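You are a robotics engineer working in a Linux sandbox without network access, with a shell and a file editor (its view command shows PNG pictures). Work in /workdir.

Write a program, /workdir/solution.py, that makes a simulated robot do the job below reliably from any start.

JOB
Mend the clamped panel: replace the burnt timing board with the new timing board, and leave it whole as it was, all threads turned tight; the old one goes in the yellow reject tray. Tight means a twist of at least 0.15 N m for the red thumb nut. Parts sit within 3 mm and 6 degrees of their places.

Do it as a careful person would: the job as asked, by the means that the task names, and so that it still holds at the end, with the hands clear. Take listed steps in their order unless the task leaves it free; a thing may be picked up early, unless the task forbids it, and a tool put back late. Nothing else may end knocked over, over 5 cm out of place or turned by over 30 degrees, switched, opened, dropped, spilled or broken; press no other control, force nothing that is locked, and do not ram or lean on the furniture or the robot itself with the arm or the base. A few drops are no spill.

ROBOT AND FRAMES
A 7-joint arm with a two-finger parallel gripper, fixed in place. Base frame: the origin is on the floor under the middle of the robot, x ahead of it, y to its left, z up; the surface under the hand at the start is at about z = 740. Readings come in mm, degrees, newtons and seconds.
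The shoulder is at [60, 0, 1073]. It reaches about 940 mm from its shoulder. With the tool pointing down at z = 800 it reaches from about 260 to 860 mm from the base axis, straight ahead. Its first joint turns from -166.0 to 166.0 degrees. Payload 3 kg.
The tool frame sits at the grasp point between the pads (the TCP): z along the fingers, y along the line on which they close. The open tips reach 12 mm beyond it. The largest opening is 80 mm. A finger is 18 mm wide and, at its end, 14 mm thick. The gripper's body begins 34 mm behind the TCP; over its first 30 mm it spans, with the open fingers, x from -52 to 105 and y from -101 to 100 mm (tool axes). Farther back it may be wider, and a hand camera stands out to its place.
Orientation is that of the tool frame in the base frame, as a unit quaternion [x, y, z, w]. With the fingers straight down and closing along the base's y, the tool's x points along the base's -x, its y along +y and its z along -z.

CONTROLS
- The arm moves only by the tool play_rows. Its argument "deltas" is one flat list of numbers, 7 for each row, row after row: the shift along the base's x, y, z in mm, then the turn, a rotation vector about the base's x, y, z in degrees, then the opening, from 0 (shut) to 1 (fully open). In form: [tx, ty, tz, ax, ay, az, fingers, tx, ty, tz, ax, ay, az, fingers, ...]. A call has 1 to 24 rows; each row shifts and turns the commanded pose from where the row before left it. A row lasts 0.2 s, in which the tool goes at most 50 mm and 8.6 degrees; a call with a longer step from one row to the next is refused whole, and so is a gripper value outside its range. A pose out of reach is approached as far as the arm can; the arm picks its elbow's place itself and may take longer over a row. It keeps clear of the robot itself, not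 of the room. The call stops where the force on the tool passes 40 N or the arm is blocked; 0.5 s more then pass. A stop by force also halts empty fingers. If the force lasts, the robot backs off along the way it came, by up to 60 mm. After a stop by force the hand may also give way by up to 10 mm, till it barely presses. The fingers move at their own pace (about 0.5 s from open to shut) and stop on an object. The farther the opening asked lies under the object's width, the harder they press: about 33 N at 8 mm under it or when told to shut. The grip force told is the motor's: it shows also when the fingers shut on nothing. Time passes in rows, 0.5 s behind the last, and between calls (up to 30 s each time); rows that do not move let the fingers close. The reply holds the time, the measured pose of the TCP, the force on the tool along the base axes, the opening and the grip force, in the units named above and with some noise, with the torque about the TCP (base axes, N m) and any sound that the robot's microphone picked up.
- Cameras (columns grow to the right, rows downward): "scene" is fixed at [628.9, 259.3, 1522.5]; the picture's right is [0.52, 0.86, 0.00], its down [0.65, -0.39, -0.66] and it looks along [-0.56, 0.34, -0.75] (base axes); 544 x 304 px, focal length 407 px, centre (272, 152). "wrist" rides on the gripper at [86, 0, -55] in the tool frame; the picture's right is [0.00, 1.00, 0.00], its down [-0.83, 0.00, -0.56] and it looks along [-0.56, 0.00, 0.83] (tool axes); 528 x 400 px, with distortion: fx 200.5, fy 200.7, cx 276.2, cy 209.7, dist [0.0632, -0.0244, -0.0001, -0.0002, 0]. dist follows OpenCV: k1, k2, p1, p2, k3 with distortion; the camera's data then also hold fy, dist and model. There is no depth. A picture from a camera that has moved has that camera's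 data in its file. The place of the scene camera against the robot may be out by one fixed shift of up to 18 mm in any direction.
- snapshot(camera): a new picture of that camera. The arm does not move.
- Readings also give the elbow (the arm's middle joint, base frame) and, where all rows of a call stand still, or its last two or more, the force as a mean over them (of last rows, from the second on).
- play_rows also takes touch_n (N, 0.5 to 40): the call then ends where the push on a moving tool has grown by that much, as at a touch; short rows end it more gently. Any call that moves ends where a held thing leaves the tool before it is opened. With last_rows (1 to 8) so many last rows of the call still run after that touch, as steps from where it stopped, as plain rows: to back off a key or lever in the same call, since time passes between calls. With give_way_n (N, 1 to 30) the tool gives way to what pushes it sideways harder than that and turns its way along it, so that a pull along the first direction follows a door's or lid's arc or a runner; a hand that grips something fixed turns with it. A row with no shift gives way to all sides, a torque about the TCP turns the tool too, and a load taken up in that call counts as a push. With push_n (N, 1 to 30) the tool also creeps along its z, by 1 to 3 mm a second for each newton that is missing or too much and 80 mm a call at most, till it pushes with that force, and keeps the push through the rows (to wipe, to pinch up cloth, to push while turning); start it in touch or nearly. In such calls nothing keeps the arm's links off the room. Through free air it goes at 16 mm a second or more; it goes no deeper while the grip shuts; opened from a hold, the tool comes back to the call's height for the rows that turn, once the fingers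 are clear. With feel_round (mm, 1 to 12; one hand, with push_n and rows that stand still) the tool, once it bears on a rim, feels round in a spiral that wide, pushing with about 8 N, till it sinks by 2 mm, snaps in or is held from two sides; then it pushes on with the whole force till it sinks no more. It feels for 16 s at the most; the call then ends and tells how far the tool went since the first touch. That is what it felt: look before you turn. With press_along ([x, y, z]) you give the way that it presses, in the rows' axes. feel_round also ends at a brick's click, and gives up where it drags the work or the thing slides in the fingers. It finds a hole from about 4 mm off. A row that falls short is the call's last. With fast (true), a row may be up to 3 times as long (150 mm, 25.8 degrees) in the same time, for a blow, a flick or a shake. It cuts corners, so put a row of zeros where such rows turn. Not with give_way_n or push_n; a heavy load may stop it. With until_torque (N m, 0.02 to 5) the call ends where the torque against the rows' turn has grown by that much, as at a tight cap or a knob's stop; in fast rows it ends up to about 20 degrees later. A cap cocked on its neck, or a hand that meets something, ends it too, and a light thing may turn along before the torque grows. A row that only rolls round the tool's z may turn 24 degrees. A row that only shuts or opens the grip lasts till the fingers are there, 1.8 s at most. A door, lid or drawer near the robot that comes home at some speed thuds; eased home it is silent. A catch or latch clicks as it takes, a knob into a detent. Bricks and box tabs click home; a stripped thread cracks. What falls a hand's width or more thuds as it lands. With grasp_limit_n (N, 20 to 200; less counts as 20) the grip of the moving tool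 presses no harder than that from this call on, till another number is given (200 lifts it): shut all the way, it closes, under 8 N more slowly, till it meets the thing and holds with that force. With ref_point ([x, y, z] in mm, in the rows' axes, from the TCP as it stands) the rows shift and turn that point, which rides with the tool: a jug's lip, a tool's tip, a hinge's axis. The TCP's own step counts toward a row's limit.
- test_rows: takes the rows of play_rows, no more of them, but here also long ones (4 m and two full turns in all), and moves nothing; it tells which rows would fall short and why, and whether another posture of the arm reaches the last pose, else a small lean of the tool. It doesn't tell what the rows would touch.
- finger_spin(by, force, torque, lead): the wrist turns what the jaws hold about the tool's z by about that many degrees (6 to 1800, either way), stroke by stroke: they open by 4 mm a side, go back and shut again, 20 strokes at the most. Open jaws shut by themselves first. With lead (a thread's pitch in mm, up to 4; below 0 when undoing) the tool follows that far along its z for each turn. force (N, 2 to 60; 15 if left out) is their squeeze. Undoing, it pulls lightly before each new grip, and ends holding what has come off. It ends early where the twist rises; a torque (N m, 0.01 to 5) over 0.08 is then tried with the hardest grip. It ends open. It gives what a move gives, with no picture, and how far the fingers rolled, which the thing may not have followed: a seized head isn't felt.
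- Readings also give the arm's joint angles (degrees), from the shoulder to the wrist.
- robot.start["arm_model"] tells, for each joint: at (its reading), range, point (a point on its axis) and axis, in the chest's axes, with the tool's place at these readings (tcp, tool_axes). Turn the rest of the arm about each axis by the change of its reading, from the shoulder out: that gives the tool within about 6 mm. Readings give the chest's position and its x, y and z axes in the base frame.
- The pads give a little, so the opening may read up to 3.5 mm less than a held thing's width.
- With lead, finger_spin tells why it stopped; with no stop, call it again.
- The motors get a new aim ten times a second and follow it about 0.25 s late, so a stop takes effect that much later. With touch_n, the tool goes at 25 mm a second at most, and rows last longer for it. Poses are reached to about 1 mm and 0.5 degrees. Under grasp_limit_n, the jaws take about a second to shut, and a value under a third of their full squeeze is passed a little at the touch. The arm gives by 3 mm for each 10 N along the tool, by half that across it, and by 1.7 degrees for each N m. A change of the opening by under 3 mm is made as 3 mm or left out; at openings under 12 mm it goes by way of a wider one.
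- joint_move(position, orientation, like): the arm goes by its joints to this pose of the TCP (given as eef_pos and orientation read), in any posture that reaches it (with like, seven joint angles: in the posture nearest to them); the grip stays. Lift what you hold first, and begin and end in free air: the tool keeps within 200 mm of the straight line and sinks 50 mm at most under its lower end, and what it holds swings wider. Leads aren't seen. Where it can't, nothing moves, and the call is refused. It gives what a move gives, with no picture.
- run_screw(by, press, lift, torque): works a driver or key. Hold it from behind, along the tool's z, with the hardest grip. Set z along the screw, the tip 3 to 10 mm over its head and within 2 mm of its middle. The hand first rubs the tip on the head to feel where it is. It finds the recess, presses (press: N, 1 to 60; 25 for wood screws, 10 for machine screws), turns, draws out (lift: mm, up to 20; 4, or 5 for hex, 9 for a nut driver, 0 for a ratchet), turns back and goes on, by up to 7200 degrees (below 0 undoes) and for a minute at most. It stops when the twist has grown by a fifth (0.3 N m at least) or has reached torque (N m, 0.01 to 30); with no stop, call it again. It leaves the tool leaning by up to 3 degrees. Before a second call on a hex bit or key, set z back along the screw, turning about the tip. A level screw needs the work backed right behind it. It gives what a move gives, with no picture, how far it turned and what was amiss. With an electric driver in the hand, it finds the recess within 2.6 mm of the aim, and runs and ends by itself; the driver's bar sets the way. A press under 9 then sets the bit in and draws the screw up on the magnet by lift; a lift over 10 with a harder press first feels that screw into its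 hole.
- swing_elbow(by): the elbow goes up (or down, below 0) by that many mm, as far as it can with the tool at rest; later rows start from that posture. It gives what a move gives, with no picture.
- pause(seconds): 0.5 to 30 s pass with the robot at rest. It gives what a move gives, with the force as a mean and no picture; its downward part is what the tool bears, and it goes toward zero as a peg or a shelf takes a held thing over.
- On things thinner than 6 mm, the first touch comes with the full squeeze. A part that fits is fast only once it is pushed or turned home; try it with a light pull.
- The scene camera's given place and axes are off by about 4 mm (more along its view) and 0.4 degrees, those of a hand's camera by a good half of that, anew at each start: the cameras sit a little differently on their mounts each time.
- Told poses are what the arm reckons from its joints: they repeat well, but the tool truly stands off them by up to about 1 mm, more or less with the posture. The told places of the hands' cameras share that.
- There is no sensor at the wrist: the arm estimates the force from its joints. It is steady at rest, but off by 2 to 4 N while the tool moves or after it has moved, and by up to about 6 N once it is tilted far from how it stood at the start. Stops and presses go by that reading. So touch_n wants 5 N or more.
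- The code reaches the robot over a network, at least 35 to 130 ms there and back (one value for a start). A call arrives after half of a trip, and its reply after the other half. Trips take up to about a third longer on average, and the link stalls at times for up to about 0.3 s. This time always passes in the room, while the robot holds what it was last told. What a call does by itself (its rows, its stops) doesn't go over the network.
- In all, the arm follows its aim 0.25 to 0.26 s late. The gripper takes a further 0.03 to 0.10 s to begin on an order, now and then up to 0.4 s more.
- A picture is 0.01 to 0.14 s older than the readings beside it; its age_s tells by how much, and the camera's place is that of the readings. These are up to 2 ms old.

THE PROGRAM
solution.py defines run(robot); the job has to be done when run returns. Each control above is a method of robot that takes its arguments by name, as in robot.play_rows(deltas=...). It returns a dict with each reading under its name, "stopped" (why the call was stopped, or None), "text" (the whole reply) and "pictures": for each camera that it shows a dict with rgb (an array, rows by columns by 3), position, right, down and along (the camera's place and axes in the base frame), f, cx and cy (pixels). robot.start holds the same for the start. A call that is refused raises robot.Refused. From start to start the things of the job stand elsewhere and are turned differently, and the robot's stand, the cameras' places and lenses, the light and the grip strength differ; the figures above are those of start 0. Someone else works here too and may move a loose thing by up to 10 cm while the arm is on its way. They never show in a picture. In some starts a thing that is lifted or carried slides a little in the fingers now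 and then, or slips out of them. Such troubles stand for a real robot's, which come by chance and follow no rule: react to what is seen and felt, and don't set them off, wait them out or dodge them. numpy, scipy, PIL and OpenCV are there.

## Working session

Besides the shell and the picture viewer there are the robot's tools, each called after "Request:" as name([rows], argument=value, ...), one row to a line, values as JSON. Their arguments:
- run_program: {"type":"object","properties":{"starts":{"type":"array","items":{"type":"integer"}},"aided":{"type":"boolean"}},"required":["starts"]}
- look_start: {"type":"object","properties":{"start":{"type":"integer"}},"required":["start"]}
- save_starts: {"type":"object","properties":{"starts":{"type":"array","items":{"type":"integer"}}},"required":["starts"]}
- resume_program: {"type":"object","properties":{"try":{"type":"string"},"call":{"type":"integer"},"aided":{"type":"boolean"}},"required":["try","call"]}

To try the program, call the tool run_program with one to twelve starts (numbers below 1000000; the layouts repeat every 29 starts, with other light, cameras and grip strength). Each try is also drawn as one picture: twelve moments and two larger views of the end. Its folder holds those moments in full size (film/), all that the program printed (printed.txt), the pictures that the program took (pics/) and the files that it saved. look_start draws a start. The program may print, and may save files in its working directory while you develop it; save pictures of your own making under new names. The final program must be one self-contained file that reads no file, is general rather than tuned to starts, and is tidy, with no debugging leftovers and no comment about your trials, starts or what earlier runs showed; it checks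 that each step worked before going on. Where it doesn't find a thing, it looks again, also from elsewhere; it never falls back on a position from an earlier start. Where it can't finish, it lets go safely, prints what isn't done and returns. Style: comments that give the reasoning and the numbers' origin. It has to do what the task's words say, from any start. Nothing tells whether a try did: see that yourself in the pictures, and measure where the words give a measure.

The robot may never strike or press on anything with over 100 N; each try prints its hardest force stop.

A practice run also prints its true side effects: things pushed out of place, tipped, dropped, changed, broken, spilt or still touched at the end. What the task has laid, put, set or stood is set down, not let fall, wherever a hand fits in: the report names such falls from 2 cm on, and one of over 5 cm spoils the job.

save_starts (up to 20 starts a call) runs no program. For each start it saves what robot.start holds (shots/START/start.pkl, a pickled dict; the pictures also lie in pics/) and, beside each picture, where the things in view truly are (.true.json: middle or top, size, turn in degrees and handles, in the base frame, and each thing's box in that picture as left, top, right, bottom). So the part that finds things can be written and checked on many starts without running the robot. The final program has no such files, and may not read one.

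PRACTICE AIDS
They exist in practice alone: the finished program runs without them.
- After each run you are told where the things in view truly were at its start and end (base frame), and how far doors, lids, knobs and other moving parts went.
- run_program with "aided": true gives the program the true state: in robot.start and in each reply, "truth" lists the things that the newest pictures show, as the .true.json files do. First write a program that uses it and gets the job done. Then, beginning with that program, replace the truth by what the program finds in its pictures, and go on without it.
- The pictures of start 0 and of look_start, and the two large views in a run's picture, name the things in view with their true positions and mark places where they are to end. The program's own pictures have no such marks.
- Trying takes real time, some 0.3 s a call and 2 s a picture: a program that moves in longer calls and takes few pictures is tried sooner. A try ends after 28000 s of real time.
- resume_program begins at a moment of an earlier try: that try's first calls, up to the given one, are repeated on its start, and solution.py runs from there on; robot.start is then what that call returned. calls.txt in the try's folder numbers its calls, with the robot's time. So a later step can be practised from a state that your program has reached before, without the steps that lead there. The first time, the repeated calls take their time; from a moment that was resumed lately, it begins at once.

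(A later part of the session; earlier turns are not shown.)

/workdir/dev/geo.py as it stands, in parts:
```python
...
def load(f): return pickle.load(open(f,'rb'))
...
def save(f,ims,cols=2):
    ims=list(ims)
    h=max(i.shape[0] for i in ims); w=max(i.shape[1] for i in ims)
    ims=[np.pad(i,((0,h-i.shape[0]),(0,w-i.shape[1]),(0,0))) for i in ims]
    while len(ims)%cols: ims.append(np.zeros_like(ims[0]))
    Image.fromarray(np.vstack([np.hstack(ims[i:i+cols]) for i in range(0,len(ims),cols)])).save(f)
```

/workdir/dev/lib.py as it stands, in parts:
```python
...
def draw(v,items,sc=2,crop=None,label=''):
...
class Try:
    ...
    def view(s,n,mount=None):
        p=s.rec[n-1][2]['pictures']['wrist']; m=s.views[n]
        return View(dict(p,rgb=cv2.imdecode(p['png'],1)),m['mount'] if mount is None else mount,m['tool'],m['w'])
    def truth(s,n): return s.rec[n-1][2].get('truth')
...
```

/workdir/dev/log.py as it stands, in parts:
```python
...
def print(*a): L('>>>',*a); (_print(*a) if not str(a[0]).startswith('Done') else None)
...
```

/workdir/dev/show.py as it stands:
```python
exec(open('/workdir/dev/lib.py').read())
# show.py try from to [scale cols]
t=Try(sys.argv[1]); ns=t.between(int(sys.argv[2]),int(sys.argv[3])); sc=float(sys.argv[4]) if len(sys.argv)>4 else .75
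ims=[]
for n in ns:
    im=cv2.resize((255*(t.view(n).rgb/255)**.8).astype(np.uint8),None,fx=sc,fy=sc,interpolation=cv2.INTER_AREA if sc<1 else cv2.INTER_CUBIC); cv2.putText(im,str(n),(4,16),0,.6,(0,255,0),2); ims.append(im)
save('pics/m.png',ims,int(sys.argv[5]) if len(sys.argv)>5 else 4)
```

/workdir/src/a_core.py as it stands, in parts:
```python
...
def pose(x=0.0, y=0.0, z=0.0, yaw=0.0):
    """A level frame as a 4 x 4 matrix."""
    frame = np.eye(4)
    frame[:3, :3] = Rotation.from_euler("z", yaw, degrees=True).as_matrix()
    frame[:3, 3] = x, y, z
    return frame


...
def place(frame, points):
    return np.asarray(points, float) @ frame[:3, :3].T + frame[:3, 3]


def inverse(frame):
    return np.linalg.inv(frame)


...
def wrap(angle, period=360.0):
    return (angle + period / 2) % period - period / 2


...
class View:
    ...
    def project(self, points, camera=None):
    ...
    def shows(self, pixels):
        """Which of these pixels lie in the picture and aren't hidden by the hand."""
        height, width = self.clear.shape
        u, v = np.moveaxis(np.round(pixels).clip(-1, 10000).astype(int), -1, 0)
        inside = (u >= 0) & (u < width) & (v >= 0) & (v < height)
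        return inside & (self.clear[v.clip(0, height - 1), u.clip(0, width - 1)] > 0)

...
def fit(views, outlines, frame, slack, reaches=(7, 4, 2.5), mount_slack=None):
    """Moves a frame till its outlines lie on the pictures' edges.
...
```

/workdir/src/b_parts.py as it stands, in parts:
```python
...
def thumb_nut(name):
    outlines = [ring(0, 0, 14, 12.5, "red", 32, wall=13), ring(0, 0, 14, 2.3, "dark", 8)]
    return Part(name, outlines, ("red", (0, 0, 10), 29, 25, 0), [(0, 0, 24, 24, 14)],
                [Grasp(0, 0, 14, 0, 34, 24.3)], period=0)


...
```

View /workdir/runs/015_start2/film.png

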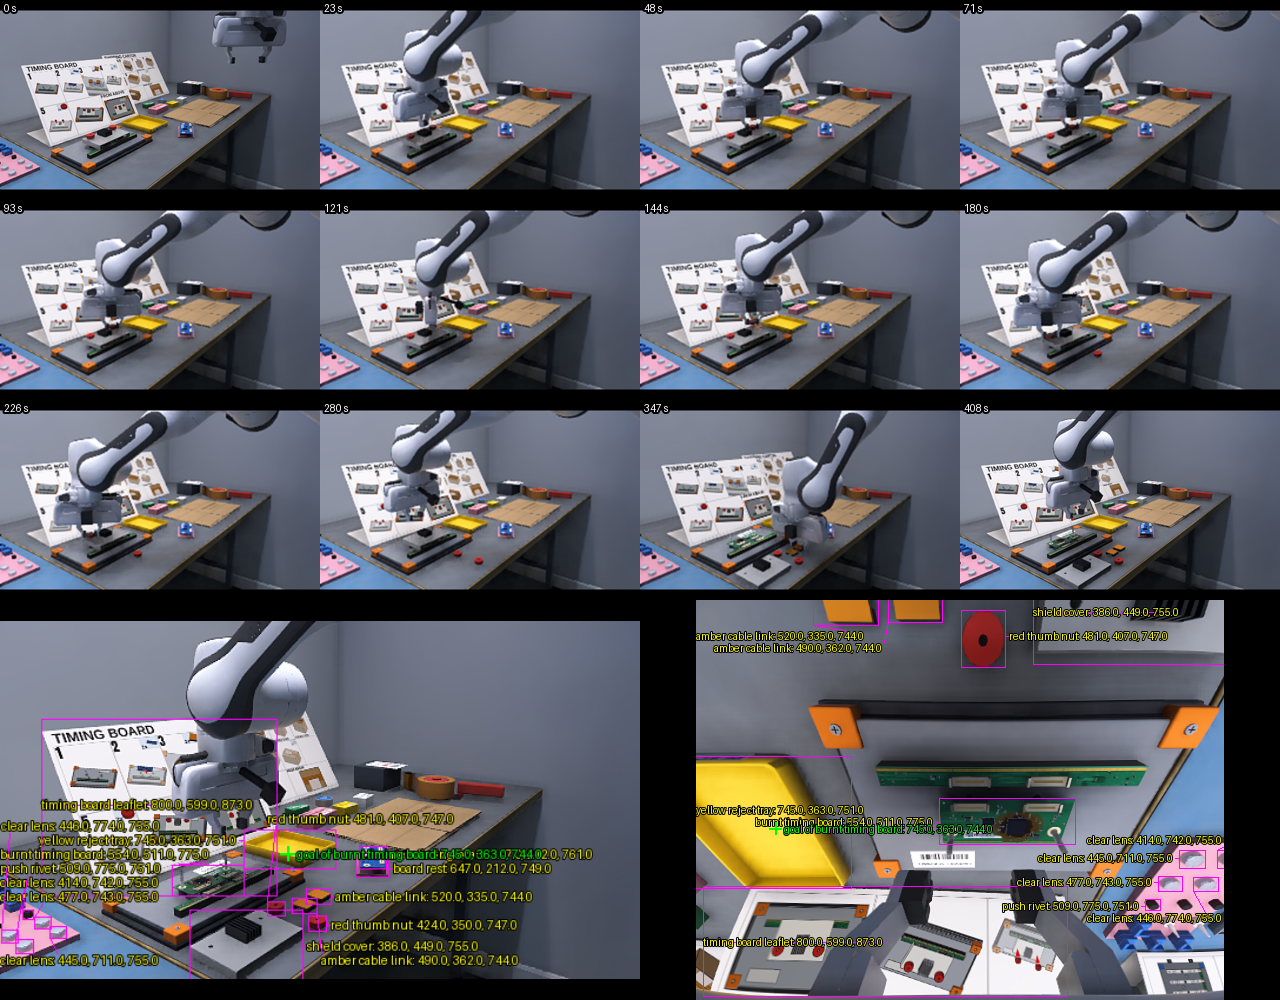

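```bash
cd /workdir; python dev/show.py 015_start2 224 231 1 2; python - <<'E'
exec(open('/workdir/dev/lib.py').read())
t=Try('015_start2')
for n in range(226,232):
    nm,k,r=t.rec[n]
    if nm=='play_rows': print(n+1,{a:b for a,b in k.items() if a!='deltas'},np.array(k['deltas']).reshape(-1,7).sum(0),r['eef_pos'],r['orientation'],r['ft_force'],r['wrist_torque'],r['stopped'],r['joint angles'])
E
```

```text
227 {} [-20.8  -63.9  -59.2    0.     0.     0.     2.38] [555.6, 470.9, 846.4] [-0.386, 0.923, 0.0, 0.001] [-0.9, 1.9, 2.8] [-0.17, -0.24, 0.03] None [36.0, 39.8, 8.7, 95.2, -7.8, 45.4, 2.8]
229 {'touch_n': 9.0} [ 0.2   0.3  -1.3   0.    0.    0.1   0.47] [555.0, 471.3, 844.9] [-0.386, 0.923, 0.0, 0.001] [-0.8, 1.7, 1.9] [-0.16, -0.21, 0.06] None [36.0, 39.9, 8.7, 95.3, -7.9, 45.3, 2.8]
230 {'touch_n': 7.0} [  0.    0.  -11.9   0.    0.    0.    3.8] [554.7, 471.5, 832.6] [-0.386, 0.923, 0.0, 0.001] [-0.6, 1.5, 1.1] [-0.09, -0.24, 0.04] None [36.1, 41.2, 8.5, 95.0, -8.1, 44.3, 3.0]
231 {} [ 0.    0.   30.    0.    0.    0.    0.95] [555.8, 471.1, 862.5] [-0.386, 0.923, 0.0, 0.001] [0.5, 0.6, -0.1] [-0.04, -0.07, -0.08] None [35.8, 38.2, 9.0, 95.3, -7.6, 47.0, 2.7]
232 {} [211.9  -85.    46.3    0.     0.    -0.2    4.28] [767.4, 386.0, 908.8] [-0.386, 0.923, 0.0, 0.001] [-0.2, 1.0, 1.4] [-0.11, -0.08, 0.03] None [26.5, 69.3, 6.5, 31.8, -6.1, 78.9, -15.4]
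```

```bash
cd /workdir; python - <<'E'
exec(open('/workdir/dev/lib.py').read())
t=Try('015_start2')
last=None
for n in range(214,229):
    nm,k,r=t.rec[n]
    if nm=='play_rows':
        d=np.array(k['deltas']).reshape(-1,7); p=np.array(r['eef_pos'])
        print(n+1,len(d),d.sum(0)[:6],p,'actual',None if last is None else p-last,r['stopped'],r['joint angles']); last=p
        if n in (218,220,222,224): print(r['text'][:700])
E
```

```text
215 11 [   7.7 -176.6  -25.4   -1.8   -2.7   -0.2] [519.8 334.1 794.7] actual None None [11.5, 33.1, 23.4, 121.3, -32.1, 30.7, -75.9]
216 12 [  0.    0.  -44.3   0.    0.    0. ] [519.8 334.  756.1] actual [  0.   -0.1 -38.6] stopped in row 12: the force on the tool changed by as much as was asked; the commanded pose now lies on the row's line, as far along as the tool got [14.1, 38.1, 19.9, 119.6, -35.7, 27.0, -73.0]
217 1 [0. 0. 0. 0. 0. 0.] [519.7 334.  756.1] actual [-0.1  0.   0. ] None [14.1, 38.1, 20.0, 119.6, -35.7, 27.0, -73.0]
218 2 [ 0.   0.  25.1  0.   0.   0. ] [520.  333.7 781.3] actual [ 0.3 -0.3 25.2] None [12.4, 34.8, 22.1, 121.0, -33.6, 29.0, -74.6]
219 14 [248.4  53.4  80.    4.5   0.2 -89.9] [767.7 387.3 860.8] actual [247.7  53.6  79.5] None [25.8, 73.1, 8.9, 32.1, -8.7, 75.1, -14.7]
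time: 352.3
eef_pos: [767.7, 387.3, 860.8]
orientation: [-0.385, 0.923, 0.0, 0.001]
ft_force: [-1.9, 1.1, -0.7]
wrist_torque: [-0.07, -0.36, 0.02]
grip_width: 39.0
finger_force: 0.0
joint angles: [25.8, 73.1, 8.9, 32.1, -8.7, 75.1, -14.7]
elbow: [347.9, 153.1, 1086.9]
joints allow a turn about the tool's z of: [140.0, -200.0]
chest position: [-0.2, 0.1, 1072.9]
chest axes: [[1.0, 0.0, 0.0], [0.0, 1.0, 0.0], [0.0, 0.0, 1.0]]
221 3 [ 0.  0. 48.  0.  0.  0.] [767.1 386.4 909.1] actual [-0.6 -0.9 48.3] None [26.0, 70.4, 8.8, 29.9, -8.4, 79.9, -15.0]
time: 353.9
eef_pos: [767.1, 386.4, 909.1]
orientation: [-0.386, 0.922, 0.0, 0.001]
ft_force: [-0.4, 1.7, 0.0]
wrist_torque: [-0.13, -0.19, 0.0]
grip_width: 39.0
finger_force: 0.0
joint angles: [26.0, 70.4, 8.8, 29.9, -8.4, 79.9, -15.0]
elbow: [347.0, 153.9, 1102.2]
joints allow a turn about the tool's z of: [130.0, -190.0]
chest position: [-0.2, 0.1, 1072.9]
chest axes: [[1.0, 0.0, 0.0], [0.0, 1.0, 0.0], [0.0, 0.0, 1.0]]
223 4 [  7.5   4.2 -51.3   0.    0.    0. ] [767.2 386.4 909.2] actual [0.1 0.  0.1] None [26.0, 70.4, 8.8, 29.9, -8.4, 79.9, -15.0]
time: 355.1
eef_pos: [767.2, 386.4, 909.2]
orientation: [-0.386, 0.922, 0.0, 0.001]
ft_force: [-0.5, 1.8, 0.3]
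wrist_torque: [-0.13, -0.2, 0.0]
grip_width: 39.0
finger_force: 0.1
joint angles: [26.0, 70.4, 8.8, 29.9, -8.4, 79.9, -15.0]
elbow: [347.0, 153.9, 1102.2]
out of reach, approached as far as the arm can: row 1 (row 1: the arm is stretched; short by 10.0 mm and 0.0 degrees)
joints allow a turn about the tool's z of: [140.0, -190.0]
chest position: [-0.2, 0.1, 1072.9]
chest axes: [[1.0, 0.0, 0.0], [0.0, 1.0, 0.0], [0.0, 0.0, 1.0]]
225 8 [-191.4  148.6   -3.8    0.     0.     0. ] [576.7 534.9 904.7] actual [-190.5  148.5   -4.5] None [39.7, 45.8, 9.0, 75.1, -7.6, 59.6, 4.5]
time: 357.6
eef_pos: [576.7, 534.9, 904.7]
orientation: [-0.385, 0.923, -0.001, 0.002]
ft_force: [-0.5, 2.0, 0.9]
wrist_torque: [-0.13, -0.14, 0.01]
grip_width: 39.0
finger_force: 0.0
joint angles: [39.7, 45.8, 9.0, 75.1, -7.6, 59.6, 4.5]
elbow: [270.0, 191.0, 1235.0]
joints allow a turn about the tool's z of: [130.0, -230.0]
chest position: [-0.2, 0.1, 1072.9]
chest axes: [[1.0, 0.0, 0.0], [0.0, 1.0, 0.0], [0.0, 0.0, 1.0]]
227 5 [-20.8 -63.9 -59.2   0.    0.    0. ] [555.6 470.9 846.4] actual [-21.1 -64.  -58.3] None [36.0, 39.8, 8.7, 95.2, -7.8, 45.4, 2.8]
229 1 [ 0.2  0.3 -1.3  0.   0.   0.1] [555.  471.3 844.9] actual [-0.6  0.4 -1.5] None [36.0, 39.9, 8.7, 95.3, -7.9, 45.3, 2.8]
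```

```bash
cd /workdir; python dev/show.py 015_start0 274 281 1.2 2
```

```text
(no output)
```

View /workdir/pics/m.png

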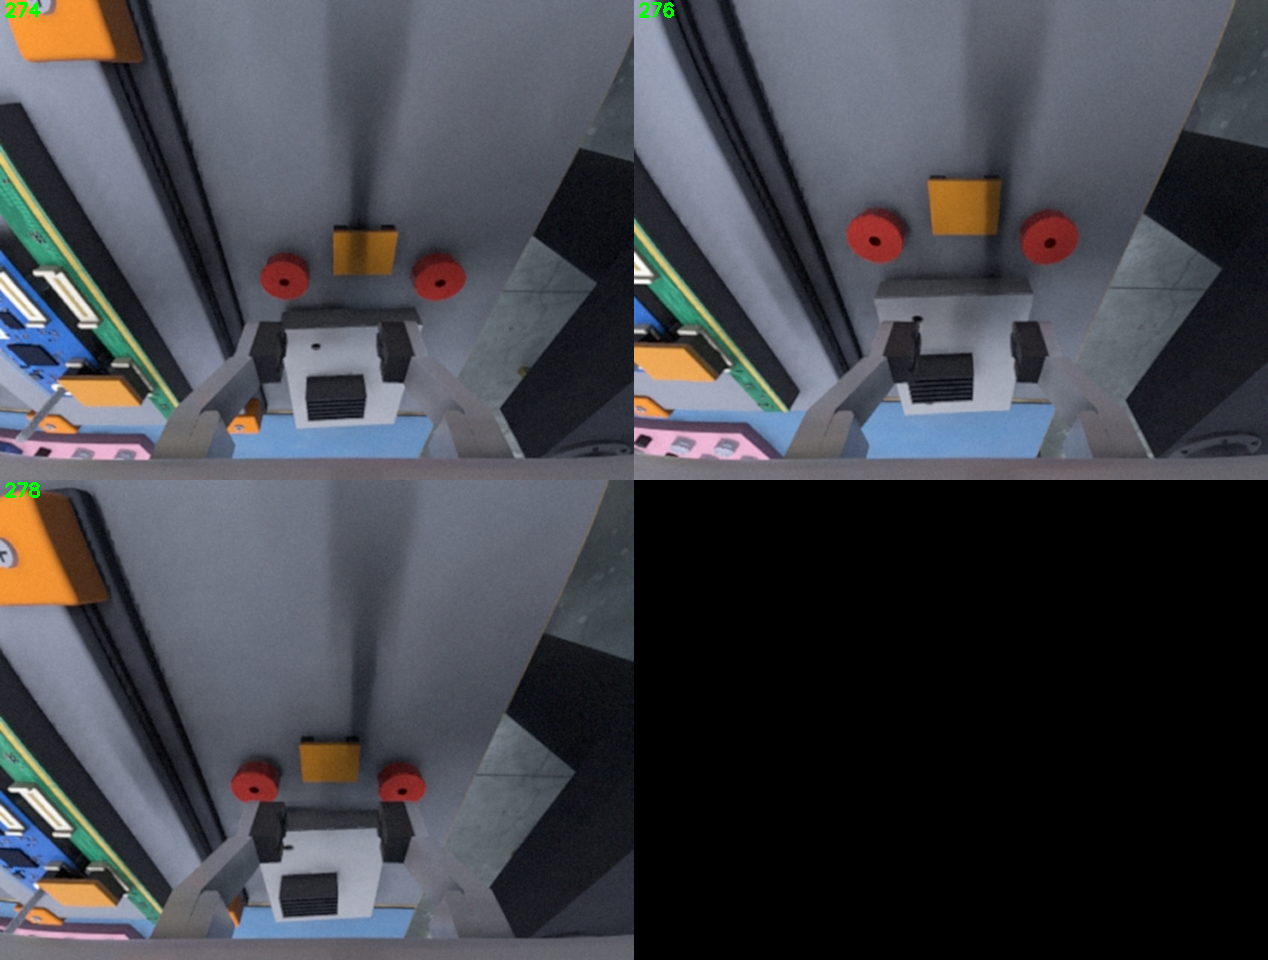

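```bash
cd /workdir; grep -n "spots right cable\|spots left cable" -A12 runs/015_start0/log.txt | grep -v "  fit" | grep "spots\|feel" | cut -c1-150; dev/lg 015_start3 "Done: put the shield" | head -30; python - <<'E'
import json,glob,pickle,numpy as np
for s in range(20):
    st=pickle.load(open(f'/workdir/shots/{s}/start.pkl','rb'))
    T={}
    for f in glob.glob(f'/workdir/shots/{s}/**/*.true.json',recursive=True):
        d=json.load(open(f)); d=d if isinstance(d,list) else d.get('things',d)
        for t in d: T[t['name']]=t
    am=st['arm_model']; sh=np.array(am['point'][0])+st['chest position']
    o=[]
    for k in ('yellow reject tray','new timing board','shield cover'):
        t=[v for n,v in T.items() if k in n and 'centre' in v]
        o.append(round(float(np.hypot(*(np.array(t[0]['centre'])[:2]-sh[:2])))) if t else None)
    print(s,np.round(sh),np.round(np.array(am['point'][1])+st['chest position']),o)
E
```

```text
56:[178 308s] spots right cable link [[60.0, -160.0], [84.0, -186.0], [94.0, -150.0]]
61-[188 319s]    feel short 0.2 p [111.4 572.5 791.6] F [ 0.5 -1.7 -0.3]
65-[193 328s]    feel short 1.3 p [140.6 452.6 757.2] F [-0.2 -0.2 -1.3]
67:[197 333s] spots left cable link [[100.0, -160.0], [100.0, -196.0], [132.0, -176.0]]
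72-[203 341s]    feel short 0.4 p [ 52.1 571.9 791.7] F [ 0.1 -1.  -0.2]
76-[208 350s]    feel short 1.1 p [181.5 451.3 757.2] F [-2.4 -0.9  0.2]
[309 450s] >>> Done: put the shield cover on
[311 453s] located left thumb nut [19.91 -214.37 -0.46 -90.54 1.42] | est-true [0.03 -0.3 0.4 ] true yaw -113.0 tilt 0
[316 458s] feel short -0.6 p [199.3 397.4 753.1] F [-0.8 -0.9 1. ]
[318 459s] holds left thumb nut w 23.5 in_hand [-1.01 -0.15 13.43] sight [-2.21 -0.15 13.29] | est-true [-0.51 0.28 -0.43] true yaw -113.0 tilt 0
[321 467s] hold check left thumb nut slide 4.0 in_hand [-4.8 0.5 13.26] | est-true [-3.5 -3.52 -0.48] true yaw 22.0 tilt 0
[323 468s] lined up; tool home [135.54 615.85 808.99 45.06 0.07] err [0.34 0.15 -0.17 -0.06 0.04]
[325 471s] feel short 5.0 p [135. 615.7 814. ] F [-1.5 -0.5 1.6]
[328 474s] hold check left thumb nut slide 4.6 in_hand [-5.25 0.76 13.48] | est-true [-2.95 -4.58 -0.98] true yaw 23.0 tilt 0
[330 475s] lined up; tool home [135.57 616.51 809.28 45.06 0.07] err [-0.33 0.41 -0.18 -0.05 0.04]
[332 478s] feel short 4.6 p [135.9 616.2 813.9] F [0.3 -1.4 1.1]
[333 489s] . {'push_n': 8, 'feel_round': 3} p [140.1, 618.3, 809.9] F [-0.1, -0.6, 1.7] Tz -0.02 w 23.5  4: it sank and bears again, or is held from two sides; [] time: 4
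[334 490s] feel short 0.6 p [140.1 618.3 809.9] F [-0.3 -1.1 2.1]
[344 507s] . {'until_torque': 0.3} p [138.6, 618.8, 808.0] F [-1.9, -1.4, 0.4] Tz -0.1 w 4.4  1: the force on the tool passed its limit at 40 N (the [] 
[344 507s] >>> tighten the left thumb nut: the nut isn't between the fingers; trying again
[345 508s] . {} p [138.6, 618.8, 808.0] F [-0.8, 3.6, -0.1] Tz -0.16 w 4.2  2: the force on the tool passed its limit at 52 N (the [] 
[346 509s] . {} p [138.6, 618.8, 808.0] F [-0.9, 3.4, 0.2] Tz -0.17 w 4.2  2: the force on the tool passed its limit at 56 N (the [] 
[347 510s] . {} p [138.5, 618.7, 808.1] F [-0.2, 6.1, 0.2] Tz -0.07 w 4.2  2: the force on the tool passed its limit at 46 N (the [] 
[348 511s] . {} p [138.5, 618.7, 808.1] F [-0.7, 5.0, 0.2] Tz -0.17 w 4.2  2: the force on the tool passed its limit at 54 N (the [] 
[349 512s] . {} p [138.5, 618.6, 808.1] F [-0.3, 6.2, 0.3] Tz -0.12 w 4.2  2: the force on the tool passed its limit at 61 N (the [] 
[350 513s] . {} p [138.5, 618.6, 808.2] F [0.2, 5.3, 0.1] Tz -0.12 w 4.2  2: the force on the tool passed its limit at 45 N (the [] 
[351 514s] . {} p [138.5, 618.5, 808.2] F [-0.3, 4.1, 0.5] Tz -0.24 w 4.2  2: the force on the tool passed its limit at 55 N (the [] 
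[351 514s] >>> Stopped: the arm can't get there:  2: the force on the tool passed its limit at 55 N (the readings are from after the stop); the commanded pose is now the 
0 [  60.    0. 1073.] [  60.    0. 1073.] [None, 533, 591]
1 [  60.    0. 1073.] [  60.    0. 1073.] [665, 534, 602]
2 [  60.    0. 1073.] [  60.    0. 1073.] [None, 624, 699]
3 [  60.    0. 1073.] [  60.    0. 1073.] [None, 529, 603]
4 [  60.    0. 1073.] [  60.    0. 1073.] [None, 433, 592]
5 [  60.    0. 1073.] [  60.    0. 1073.] [None, 374, 552]
6 [  60.   -0. 1073.] [  60.   -0. 1073.] [None, 613, 691]
7 [  60.    0. 1073.] [  60.    0. 1073.] [None, 563, 642]
8 [  60.    0. 1073.] [  60.    0. 1073.] [715, 600, 642]
9 [  60.   -0. 1073.] [  60.   -0. 1073.] [None, 662, 695]
10 [  60.    0. 1073.] [  60.    0. 1073.] [796, 634, 695]
11 [  60.    0. 1073.] [  60.    0. 1073.] [None, 658, 691]
12 [  60.    0. 1073.] [  60.    0. 1073.] [None, 499, 641]
13 [  60.    0. 1073.] [  60.    0. 1073.] [None, 549, 692]
14 [  60.    0. 1073.] [  60.    0. 1073.] [772, 673, 652]
15 [  60.   -0. 1073.] [  60.   -0. 1073.] [772, 561, 652]
16 [  60.   -0. 1073.] [  60.   -0. 1073.] [None, 547, 692]
17 [  60.   -0. 1073.] [  60.   -0. 1073.] [715, 562, 642]
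18 [  60.    0. 1073.] [  60.    0. 1073.] [None, 634, 701]
19 [  60.   -0. 1073.] [  60.   -0. 1073.] [None, 586, 603]
```

```bash
cd /workdir; python - <<'E'
exec(open('/workdir/dev/lib.py').read())
for s in range(20):
    T={}
    for f in glob.glob(f'/workdir/shots/{s}/**/*.true.json',recursive=True):
        d=json.load(open(f)); d=d if isinstance(d,list) else d.get('things',d)
        for t in d: T[t['name']]=t
    c=[v for n,v in T.items() if 'shield cover' in n][0]; nb=[v for n,v in T.items() if 'new timing' in n][0]
    P=pose(*c['centre'][:2],0,c['yaw'])@pose(0,22)
    tr=place(P,(240,20,0)); sh=np.array([60,0,0])
    print(s,P[:2,3].round(),c['yaw'],'tray',round(np.linalg.norm(tr-sh)),'bearing vs panel y',round(wrap(np.degrees(np.arctan2(tr[1],tr[0]-60))-c['yaw']-90)),'board',place(inverse(P),nb['centre'])[:2].round(),round(wrap(nb['yaw']-c['yaw'])),'front',round(np.linalg.norm(place(P,(0,-230,0)))))
ims=[]
for name,ns in (('015_start3',(318,321,328)),('015_start1',None)):
    t=Try(name)
    if ns is None:
        import re
        ns=[int(m.group(1)) for m in re.finditer(r'\[(\d+) \d+s\] (?:holds|hold check) \w+ thumb nut',open(f'/workdir/runs/{name}/log.txt').read())]
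    for n in ns:
        v=t.view(n); nut=thumb_nut('x')
        ims.append(draw(v,[],4,(236,215,316,305),f'{name[-1]} {n}'))
save('pics/m.png',ims,4)
E
```

```text
0 [ 80. 613.] 0.0 tray 684 bearing vs panel y -22 board [ 238. -147.] -12 front 391
1 [455. 484.] -45.0 tray 665 bearing vs panel y -15 board [ 291. -138.] -25 front 434
2 [562. 519.] -45.0 tray 776 bearing vs panel y -17 board [ 277. -156.] 32 front 535
3 [180. 613.] 0.0 tray 728 bearing vs panel y -30 board [ 184. -180.] 0 front 423
4 [ 30. 613.] 0.0 tray 667 bearing vs panel y -18 board [ 145. -196.] -18 front 384
5 [420. 448.] -45.0 tray 617 bearing vs panel y -17 board [ 118. -201.] 4 front 384
6 [ 80. 713.] 0.0 tray 778 bearing vs panel y -20 board [ 250. -163.] -6 front 490
7 [ 30. 663.] 0.0 tray 715 bearing vs panel y -17 board [ 241. -141.] 31 front 434
8 [ 30. 663.] 0.0 tray 715 bearing vs panel y -17 board [ 269. -113.] 2 front 434
9 [130. 713.] 0.0 tray 796 bearing vs panel y -23 board [ 269. -145.] 20 front 500
10 [130. 713.] 0.0 tray 796 bearing vs panel y -23 board [ 209. -144.] -14 front 500
11 [ 80. 713.] 0.0 tray 778 bearing vs panel y -20 board [ 283. -129.] 5 front 490
12 [ 80. 663.] 0.0 tray 731 bearing vs panel y -21 board [ 170. -201.] -9 front 440
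13 [ 30. 713.] 0.0 tray 762 bearing vs panel y -16 board [ 184. -186.] 27 front 484
14 [180. 663.] 0.0 tray 772 bearing vs panel y -28 board [ 272. -116.] -12 front 469
15 [180. 663.] 0.0 tray 772 bearing vs panel y -28 board [ 177. -187.] 19 front 469
16 [ 30. 713.] 0.0 tray 762 bearing vs panel y -16 board [ 129. -175.] -10 front 484
17 [ 30. 663.] 0.0 tray 715 bearing vs panel y -17 board [ 217. -133.] 24 front 434
18 [526. 554.] -45.0 tray 762 bearing vs panel y -13 board [ 261. -119.] -11 front 533
19 [180. 613.] 0.0 tray 728 bearing vs panel y -30 board [ 246. -156.] -6 front 423
```

View /workdir/pics/m.png

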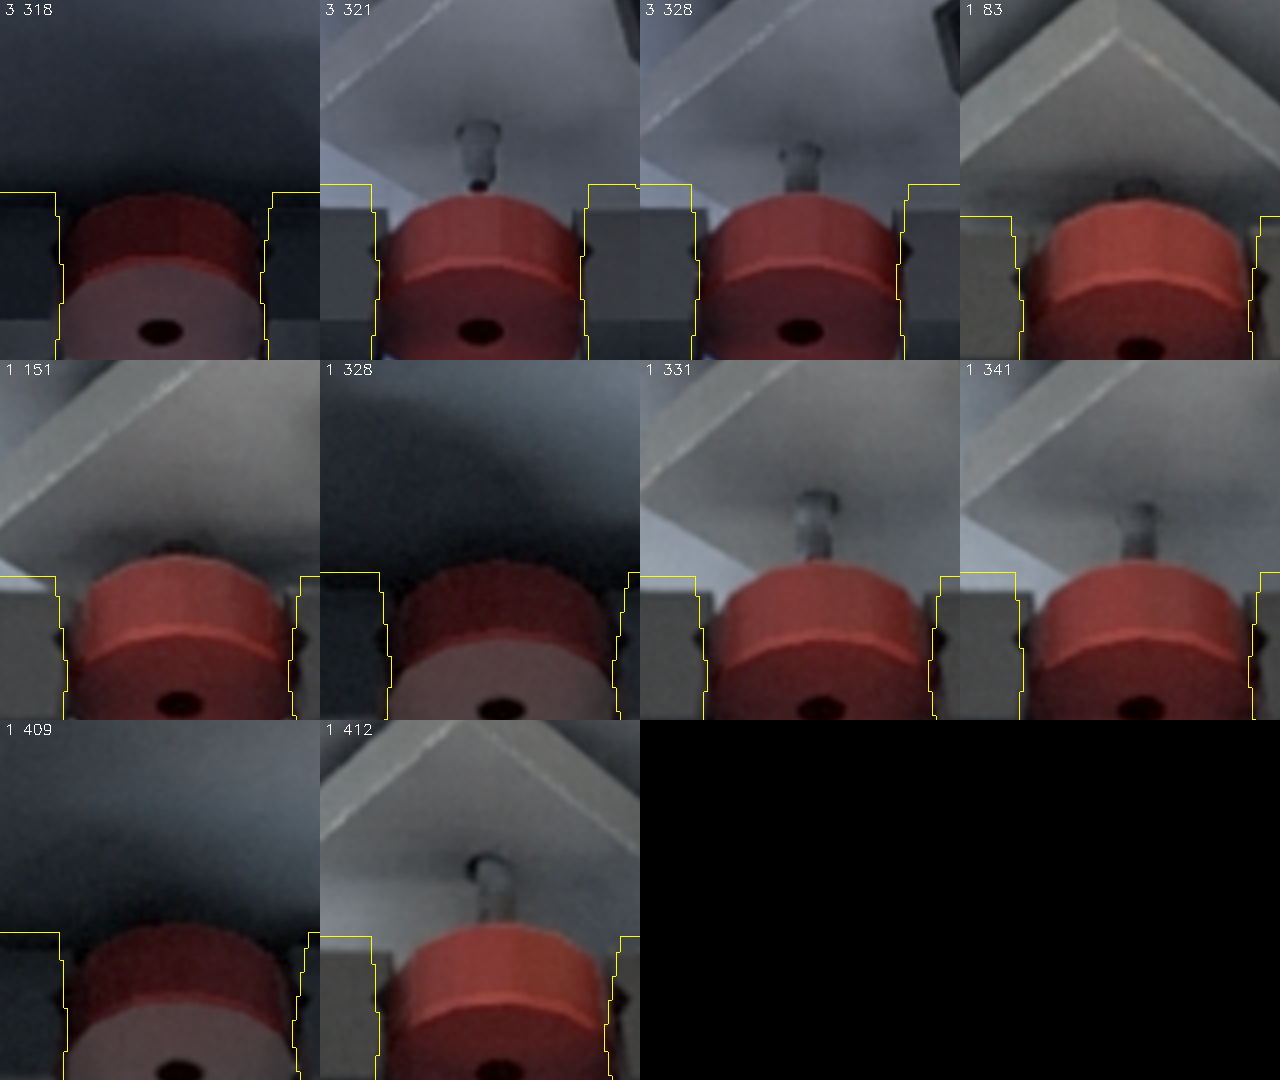

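```bash
cd /workdir; grep -n "^\[318\|^\[321\|^\[328" runs/015_start3/log.txt | cut -c1-160; python - <<'E'
exec(open('/workdir/dev/lib.py').read())
t=Try('015_start3'); ims=[]
nut=thumb_nut('x')
for n in (318,321,328):
    v=t.view(n); print(n,(inverse(v.tool)@v.told)[:3,3], t.rec[n-1][2]['pictures']['wrist'].get('age_s'))
    f=t.views[n]['parts']['left thumb nut']; print((inverse(v.tool)@f)[:3,3])
    g,q,_=fit([v],nut.outlines,f,(1.5,1.5,.5,1,1,2)); print((inverse(v.tool)@g)[:3,3],q)
    ims.append(draw(v,[(nut.outlines,f)],4,(226,235,326,335),f'{n}'));ims.append(draw(v,[(nut.outlines,g)],4,(226,235,326,335),f'{n} fit'))
save('pics/m.png',ims,3)
E
```

```text
168:[318 459s]       fit 1 n 2 red d [-0.48  1.2   0.15 -0.47 -0.09  0.  ] q 0.54
169:[318 459s] holds left thumb nut w 23.5 in_hand [-1.01 -0.15 13.43] sight [-2.21 -0.15 13.29] | est-true [-0.51  0.28 -0.43] true yaw -113.0 tilt 0
170:[321 467s]       fit 1 n 2 red d [-2.25 -3.12  0.16  0.28 -0.84  0.08] q 0.41
171:[321 467s] hold check left thumb nut slide 4.0 in_hand [-4.8   0.5  13.26] | est-true [-3.5  -3.52 -0.48] true yaw 22.0 tilt 0
172:[321 467s]       fit 1 n 10 orange d [-0.03 -0.1   0.16  0.   -0.01 -0.07] q 0.94
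175:[328 474s]       fit 1 n 2 red d [-0.13 -0.51 -0.22  0.09 -0.33  0.01] q 0.46
176:[328 474s] hold check left thumb nut slide 4.6 in_hand [-5.25  0.76 13.48] | est-true [-2.95 -4.58 -0.98] true yaw 23.0 tilt 0
177:[328 474s]       fit 1 n 10 orange d [-0.15  0.06  0.23  0.    0.   -0.07] q 0.87
318 [ 86.1   0.  -54.4] 0.028
[-1.01 -0.63 13.43]
[-2.21 -0.15 13.29] 0.5405405405405406
321 [ 85.     0.14 -54.08] 0.041
[-1.01 -0.15 13.43]
[-2.98  0.47 13.04] 0.3611111111111111
328 [ 85.25   0.45 -54.64] 0.04
[-4.8   0.5  13.26]
[-6.47  0.85 13.55] 0.40540540540540543
```

View /workdir/pics/m.png

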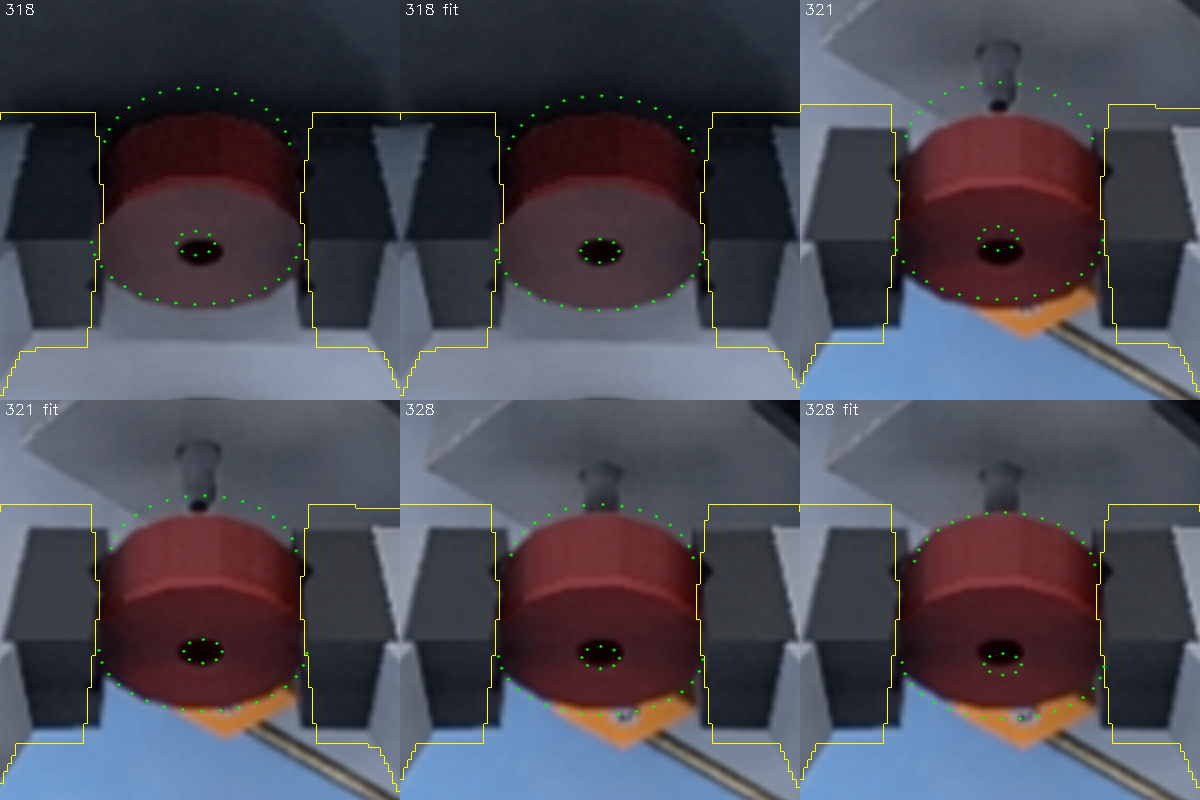

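```bash
cd /workdir; cat > dev/low.py <<'E'
exec(open('/workdir/dev/lib.py').read())
key=sys.argv[1]; out=[]
for name in sys.argv[2:]:
    t=Try(name)
    for n in t.views:
        tr=t.truth(n) or []
        v=None
        for th in tr:
            if key in th['name'] and 'centre' in th:
                v=v or t.view(n)
                c=np.array(th['centre'],float); d=v.camera[:3,3]-c; dist=np.linalg.norm(d); el=np.degrees(np.arcsin(d[2]/dist))
                u=v.project(c[None])[0]
                if dist<190 and v.shows(u[None])[0] and 30<u[0]<498 and 30<u[1]<350 and np.linalg.norm(c-v.tool[:3,3])>25: out.append((el+dist/12,el,dist,name,n,u,th))
out.sort(key=lambda x:x[0]); ims=[]
for _,el,dist,name,n,u,th in out[:12]:
    v=Try(name).view(n); u=u.round()
    ims.append(draw(v,[],5,(u[0]-30,u[1]-30,u[0]+30,u[1]+30),f'{name[-1]} {n} el{el:.0f} d{dist:.0f}'))
print(out[0][-1]); save('pics/m.png',ims,4)
E
python dev/low.py "thumb nut" 015_start0 015_start1 015_start2 015_start3; cp pics/m.png pics/m1.png; python dev/low.py "cable link" 015_start0 015_start1 015_start2 015_start3
```

```text
{'name': 'red thumb nut', 'centre': [200.0, 476.0, 747.0], 'size': [26.0, 26.0, 14.0], 'yaw': -128.0, 'tilt': 0, 'foot_top_z': [740.0, 754.0]}
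{'name': 'amber cable link', 'centre': [405.0, 476.0, 780.0], 'size': [26.0, 31.0, 9.0], 'yaw': -45.0, 'tilt': 0, 'foot_top_z': [775.0, 784.0]}
```

View /workdir/pics/m1.png

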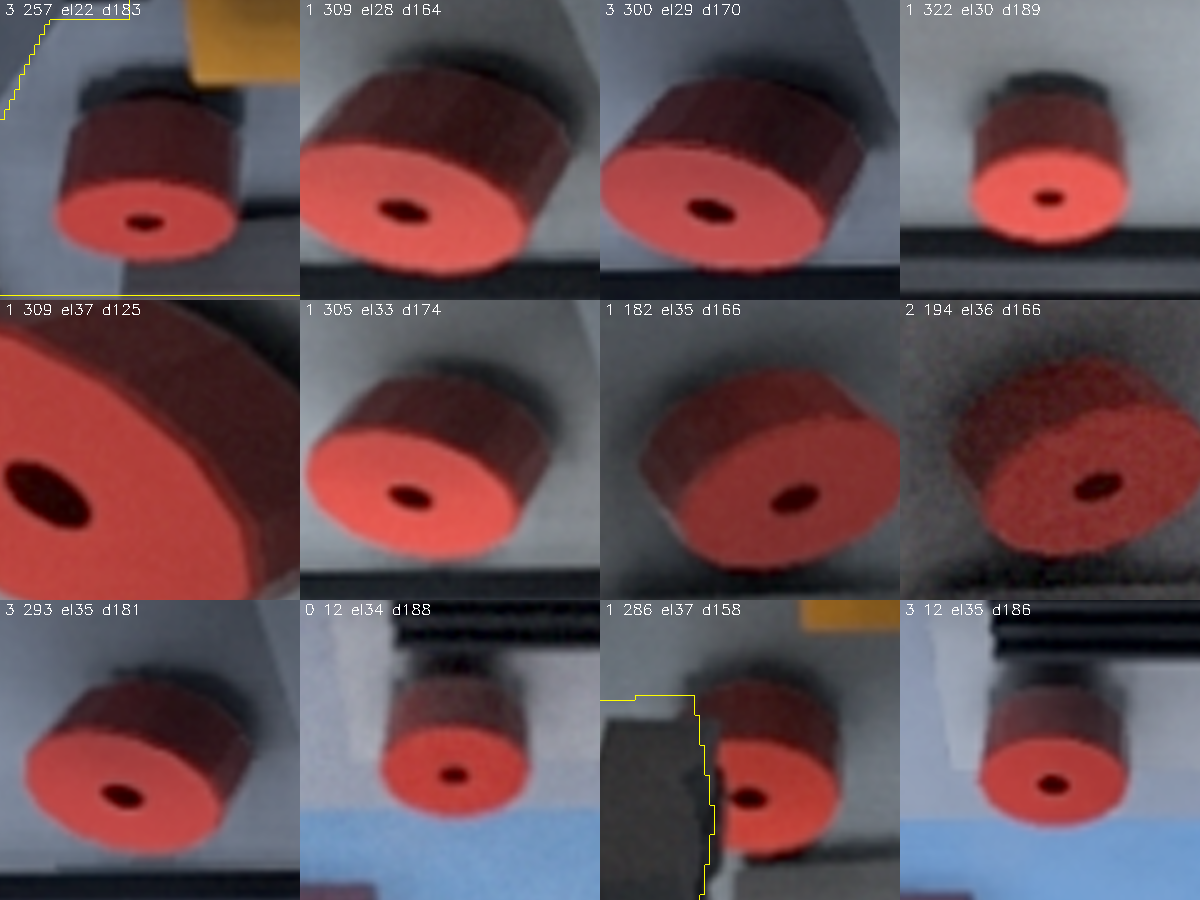

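View /workdir/pics/m.png

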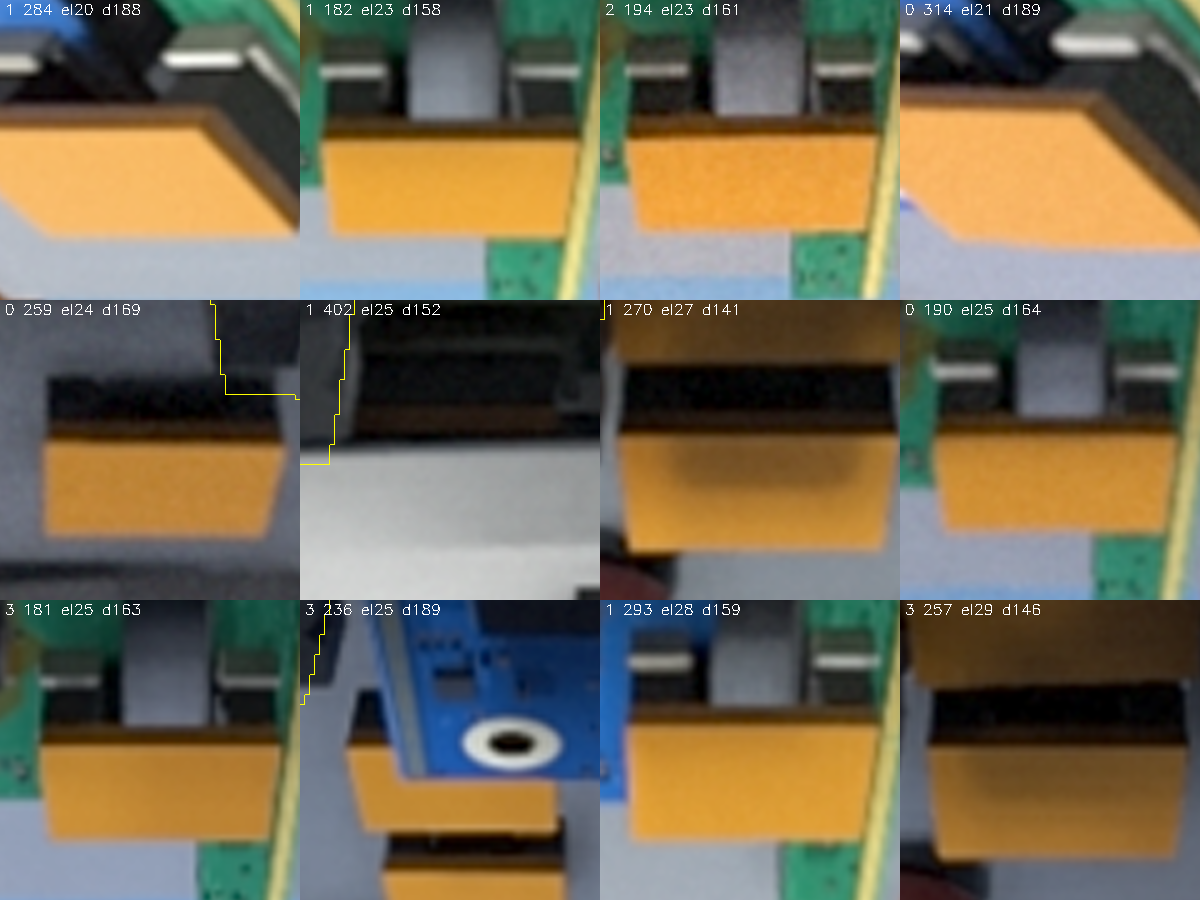

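```bash
cd /workdir; dev/lg 015_start1 "Done: put the shield" | cut -c1-150; cat dev/m1.py | head -60
```

```text
[318 475s] >>> Done: put the shield cover on
[320 478s] located left thumb nut [20.84 -214.11 0.82 -90.34 0.8 ] | est-true [0.07 -0.5 1.15] true yaw -172.0 tilt 0
[326 484s] feel short 0.6 p [318.6 316.9 755.4] F [2.2 0.6 -0.2]
[328 485s] holds left thumb nut w 24.8 in_hand [0.48 -0.33 14.56] sight [-1.05 -0.33 14.25] | est-true [-0.55 -0.65 -0.16] true yaw -172.0 tilt 1
[331 493s] hold check left thumb nut slide 3.0 in_hand [-2.2 0.29 14.94] | est-true [-2.53 -0.92 -0.74] true yaw -37.0 tilt 1
[336 497s] lined up; tool home [424.04 516.18 810.3 -0.14 0.02] err [-0.46 -0.12 0.1 -0.01 -0.14]
[338 500s] feel short 4.7 p [424.5 516.3 815. ] F [1.8 0.9 -1.4]
[341 502s] hold check left thumb nut slide 3.5 in_hand [-2.61 0.55 14.91] | est-true [-3.04 -1.22 -0.81] true yaw -37.0 tilt 1
[342 503s] lined up; tool home [424.52 516.47 810.33 -0.15 0.02] err [-0.18 0.07 0.1 -0.01 -0.15]
[344 506s] feel short 4.8 p [424.9 516.1 815.1] F [-0.2 -1.1 -1.5]
[345 511s] . {'push_n': 8, 'feel_round': 3} p [421.3, 516.1, 809.3] F [0.8, -0.5, -2.2] Tz 0.19 w 24.8  4: it sank and bears again, or is held from tw
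[346 512s] feel short -1.0 p [421.3 516.1 809.3] F [0.5 -0.2 -1.9]
[396 602s] . {'until_torque': 0.3} p [421.3, 515.6, 802.6] F [0.0, 3.3, -0.1] Tz -0.07 w 23.8  4: the torque grew by the amount asked; the commanded p
[398 605s] . {'until_torque': 0.3} p [421.5, 515.7, 803.0] F [-1.0, -1.6, -2.1] Tz -0.09 w 23.8  3: the torque grew by the amount asked; the commanded
[400 607s] >>> Done: tighten the left thumb nut
[402 611s] located right thumb nut [19.55 -135.74 0.66 -89.72 0.79] | est-true [-0.38 -0.31 0.98] true yaw -178.0 tilt 0
[407 617s] feel short -0.4 p [373.2 372.7 754.1] F [-1.4 1.2 -0.6]
[409 618s] holds right thumb nut w 25.2 in_hand [0.21 0.15 13.56] sight [0.21 0.15 13.56] | est-true [-0.06 -0.24 0.54] true yaw -178.0 tilt 0
[412 626s] hold check right thumb nut slide 0.2 in_hand [0.16 0.1 13.74] | est-true [-0.63 -0.6 -0.24] true yaw -43.0 tilt 0
[414 628s] lined up; tool home [488.04 449.22 809.15 -0.16 0.02] err [-0.26 -0.28 0.1 -0.24 0.19]
[415 630s] feel short -0.1 p [487.7 449.6 809. ] F [-0.3 1.4 -1.8]
[465 720s] . {'until_torque': 0.3} p [488.2, 448.3, 802.2] F [-1.0, -1.7, -2.7] Tz -0.08 w 23.8  5: the torque grew by the amount asked; the commanded
[467 723s] . {'until_torque': 0.3} p [488.0, 449.7, 802.4] F [-0.9, -0.3, 0.8] Tz -0.07 w 25.2  3: the torque grew by the amount asked; the commanded 
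[469 725s] >>> Done: tighten the right thumb nut
exec(open('/workdir/dev/lib.py').read())
R='runs/'
closed=[(R+'003_start0/'+n+'.pkl',80) for n in('a','b','c')]
opened=[(R+'006_start0/'+n+'.pkl',80) for n in('u0','u1','u2','u3','u4')]+[(R+'007_start0/l0a.pkl',39),(R+'007_start0/l1a.pkl',39)]
nolink=[(R+'007_start0/u1.pkl',80),(R+'007_start0/u2.pkl',80),(R+'008_start0/b0.pkl',38)]
G0=dict(px=0,py=0,pyaw=0,cx=122,cy0=-87,cy1=63,cz=766,cs=26,sx=122,sy0=-87,sy1=63,sz=766.5,sr=4,stl=200,stw=16,sty=-55,stz=773,nr=12.7,nh=2.5,rr=6.2,bl=112,bw=50,bz=773.6,by=-10,ll=26,lw=31,ly=-40,lx=30,lz=784,lt=1.6)
def shape(g,kind):
    o=[]
    for s in(1,-1):
        for y,sy in((g['cy0'],g['sy0']),(g['cy1'],g['sy1'])):
            o+=[box(s*g['cx'],y,g['cz'],g['cs'],g['cs'],'orange',(5,5),wall=None),ring(s*g['sx'],sy,g['sz'],g['sr'],'not orange',12)]
    o.append(box(0,g['sty'],g['stz'],g['stl'],g['stw'],'green',(2,3),sides=('+x','-x'),wall=None))
    if kind==0:
        for s in(1,-1): o+=[ring(s*47,0,804,g['nr'],'red',24,wall=14),ring(s*47,0,804,g['nh'],'dark',8)]
    else:
        o+=[box(0,g['by'],g['bz'],g['bl'],g['bw'],'green',(10,10),sides=('+x','-x'))]+[ring(s*47,0,g['bz'],g['rr'],'cream',16) for s in(1,-1)]
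        if kind==1: o+=[box(s*g['lx'],g['ly'],g['lz'],g['ll'],g['lw'],'orange',(8,8),wall=g['lt']) for s in(1,-1)]
    return o
P=pose(80,613,0)
mount=np.r_[TC[:3,:3].T@[0,.8,-2.4],0,0,0]
keys=list(G0); g=dict(G0)
data=[(f,w,0) for f,w in closed]+[(f,w,1) for f,w in opened]+[(f,w,2) for f,w in nolink]
import copy
for reach in(6,6,5,4,3,2,2):
    obs=[]
    for f,w,k in data:
        v=mkview(f,mount,w)
        for j,o in enumerate(shape(g,k)):
            p,n,d,wt,e=find_edges(v,[o],P,reach)
            if len(p)==0: continue
            idx=np.argmin(np.linalg.norm(p[:,None,:2]-o.points[None,:,:2],axis=2),1); low=np.abs(p[:,2]-o.points[idx,2])>1e-6
            obs.append((v,k,j,idx,low,n,d,wt))
    def res(x):
        gg=dict(zip(keys,x[6:])); S=[shape(gg,k) for k in range(3)]; M=moved(np.eye(4),x[:6]); r=[]; PP=pose(80+gg['px'],613+gg['py'],0,gg['pyaw'])
        for v,k,j,idx,low,n,d,wt in obs:
            o=S[k][j]; p=o.points[idx].copy(); p[low,2]-=o.wall or 0
            r.append(wt*(np.sum(v.project(place(PP,p),v.told@M)*n,1)-d))
        return np.concatenate(r+[(x[6:]-np.array([G0[k] for k in keys]))*0.05])
    s=least_squares(res,np.r_[mount,[g[k] for k in keys]],loss='cauchy',f_scale=reach/4,max_nfev=12,x_scale=1.0)
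    mount=s.x[:6]; g=dict(zip(keys,s.x[6:])); P=pose(80+g['px'],613+g['py'],0,g['pyaw']); print(reach,'mount',mount,'tool',TC[:3,:3]@mount[:3],'med',np.median(np.abs(s.fun)))
print({k:round(float(v),2) for k,v in g.items()})
save('pics/m.png',[draw(mkview(f,mount,w),[(shape(g,k),P)],1.5) for f,w,k in [data[i] for i in(1,4,7,8)]],2)

for f,w,k in data:
    v=mkview(f,mount,w); F=P.copy()
    for reach in(4,2):
        p,n,d,wt,e=find_edges(v,shape(g,k),F,reach)
        r=least_squares(lambda x: wt*(np.sum(v.project(place(moved(F,np.r_[x[:3],0,0,x[3]]),p))*n,1)-d),np.zeros(4),loss='cauchy',f_scale=.5); F=moved(F,np.r_[r.x[:3],0,0,r.x[3]])
    print(f,round(yaw_of(v.tool)),between(P,F)[[0,1,2,5]],round(np.median(abs(r.fun)),2),len(p),e)
```

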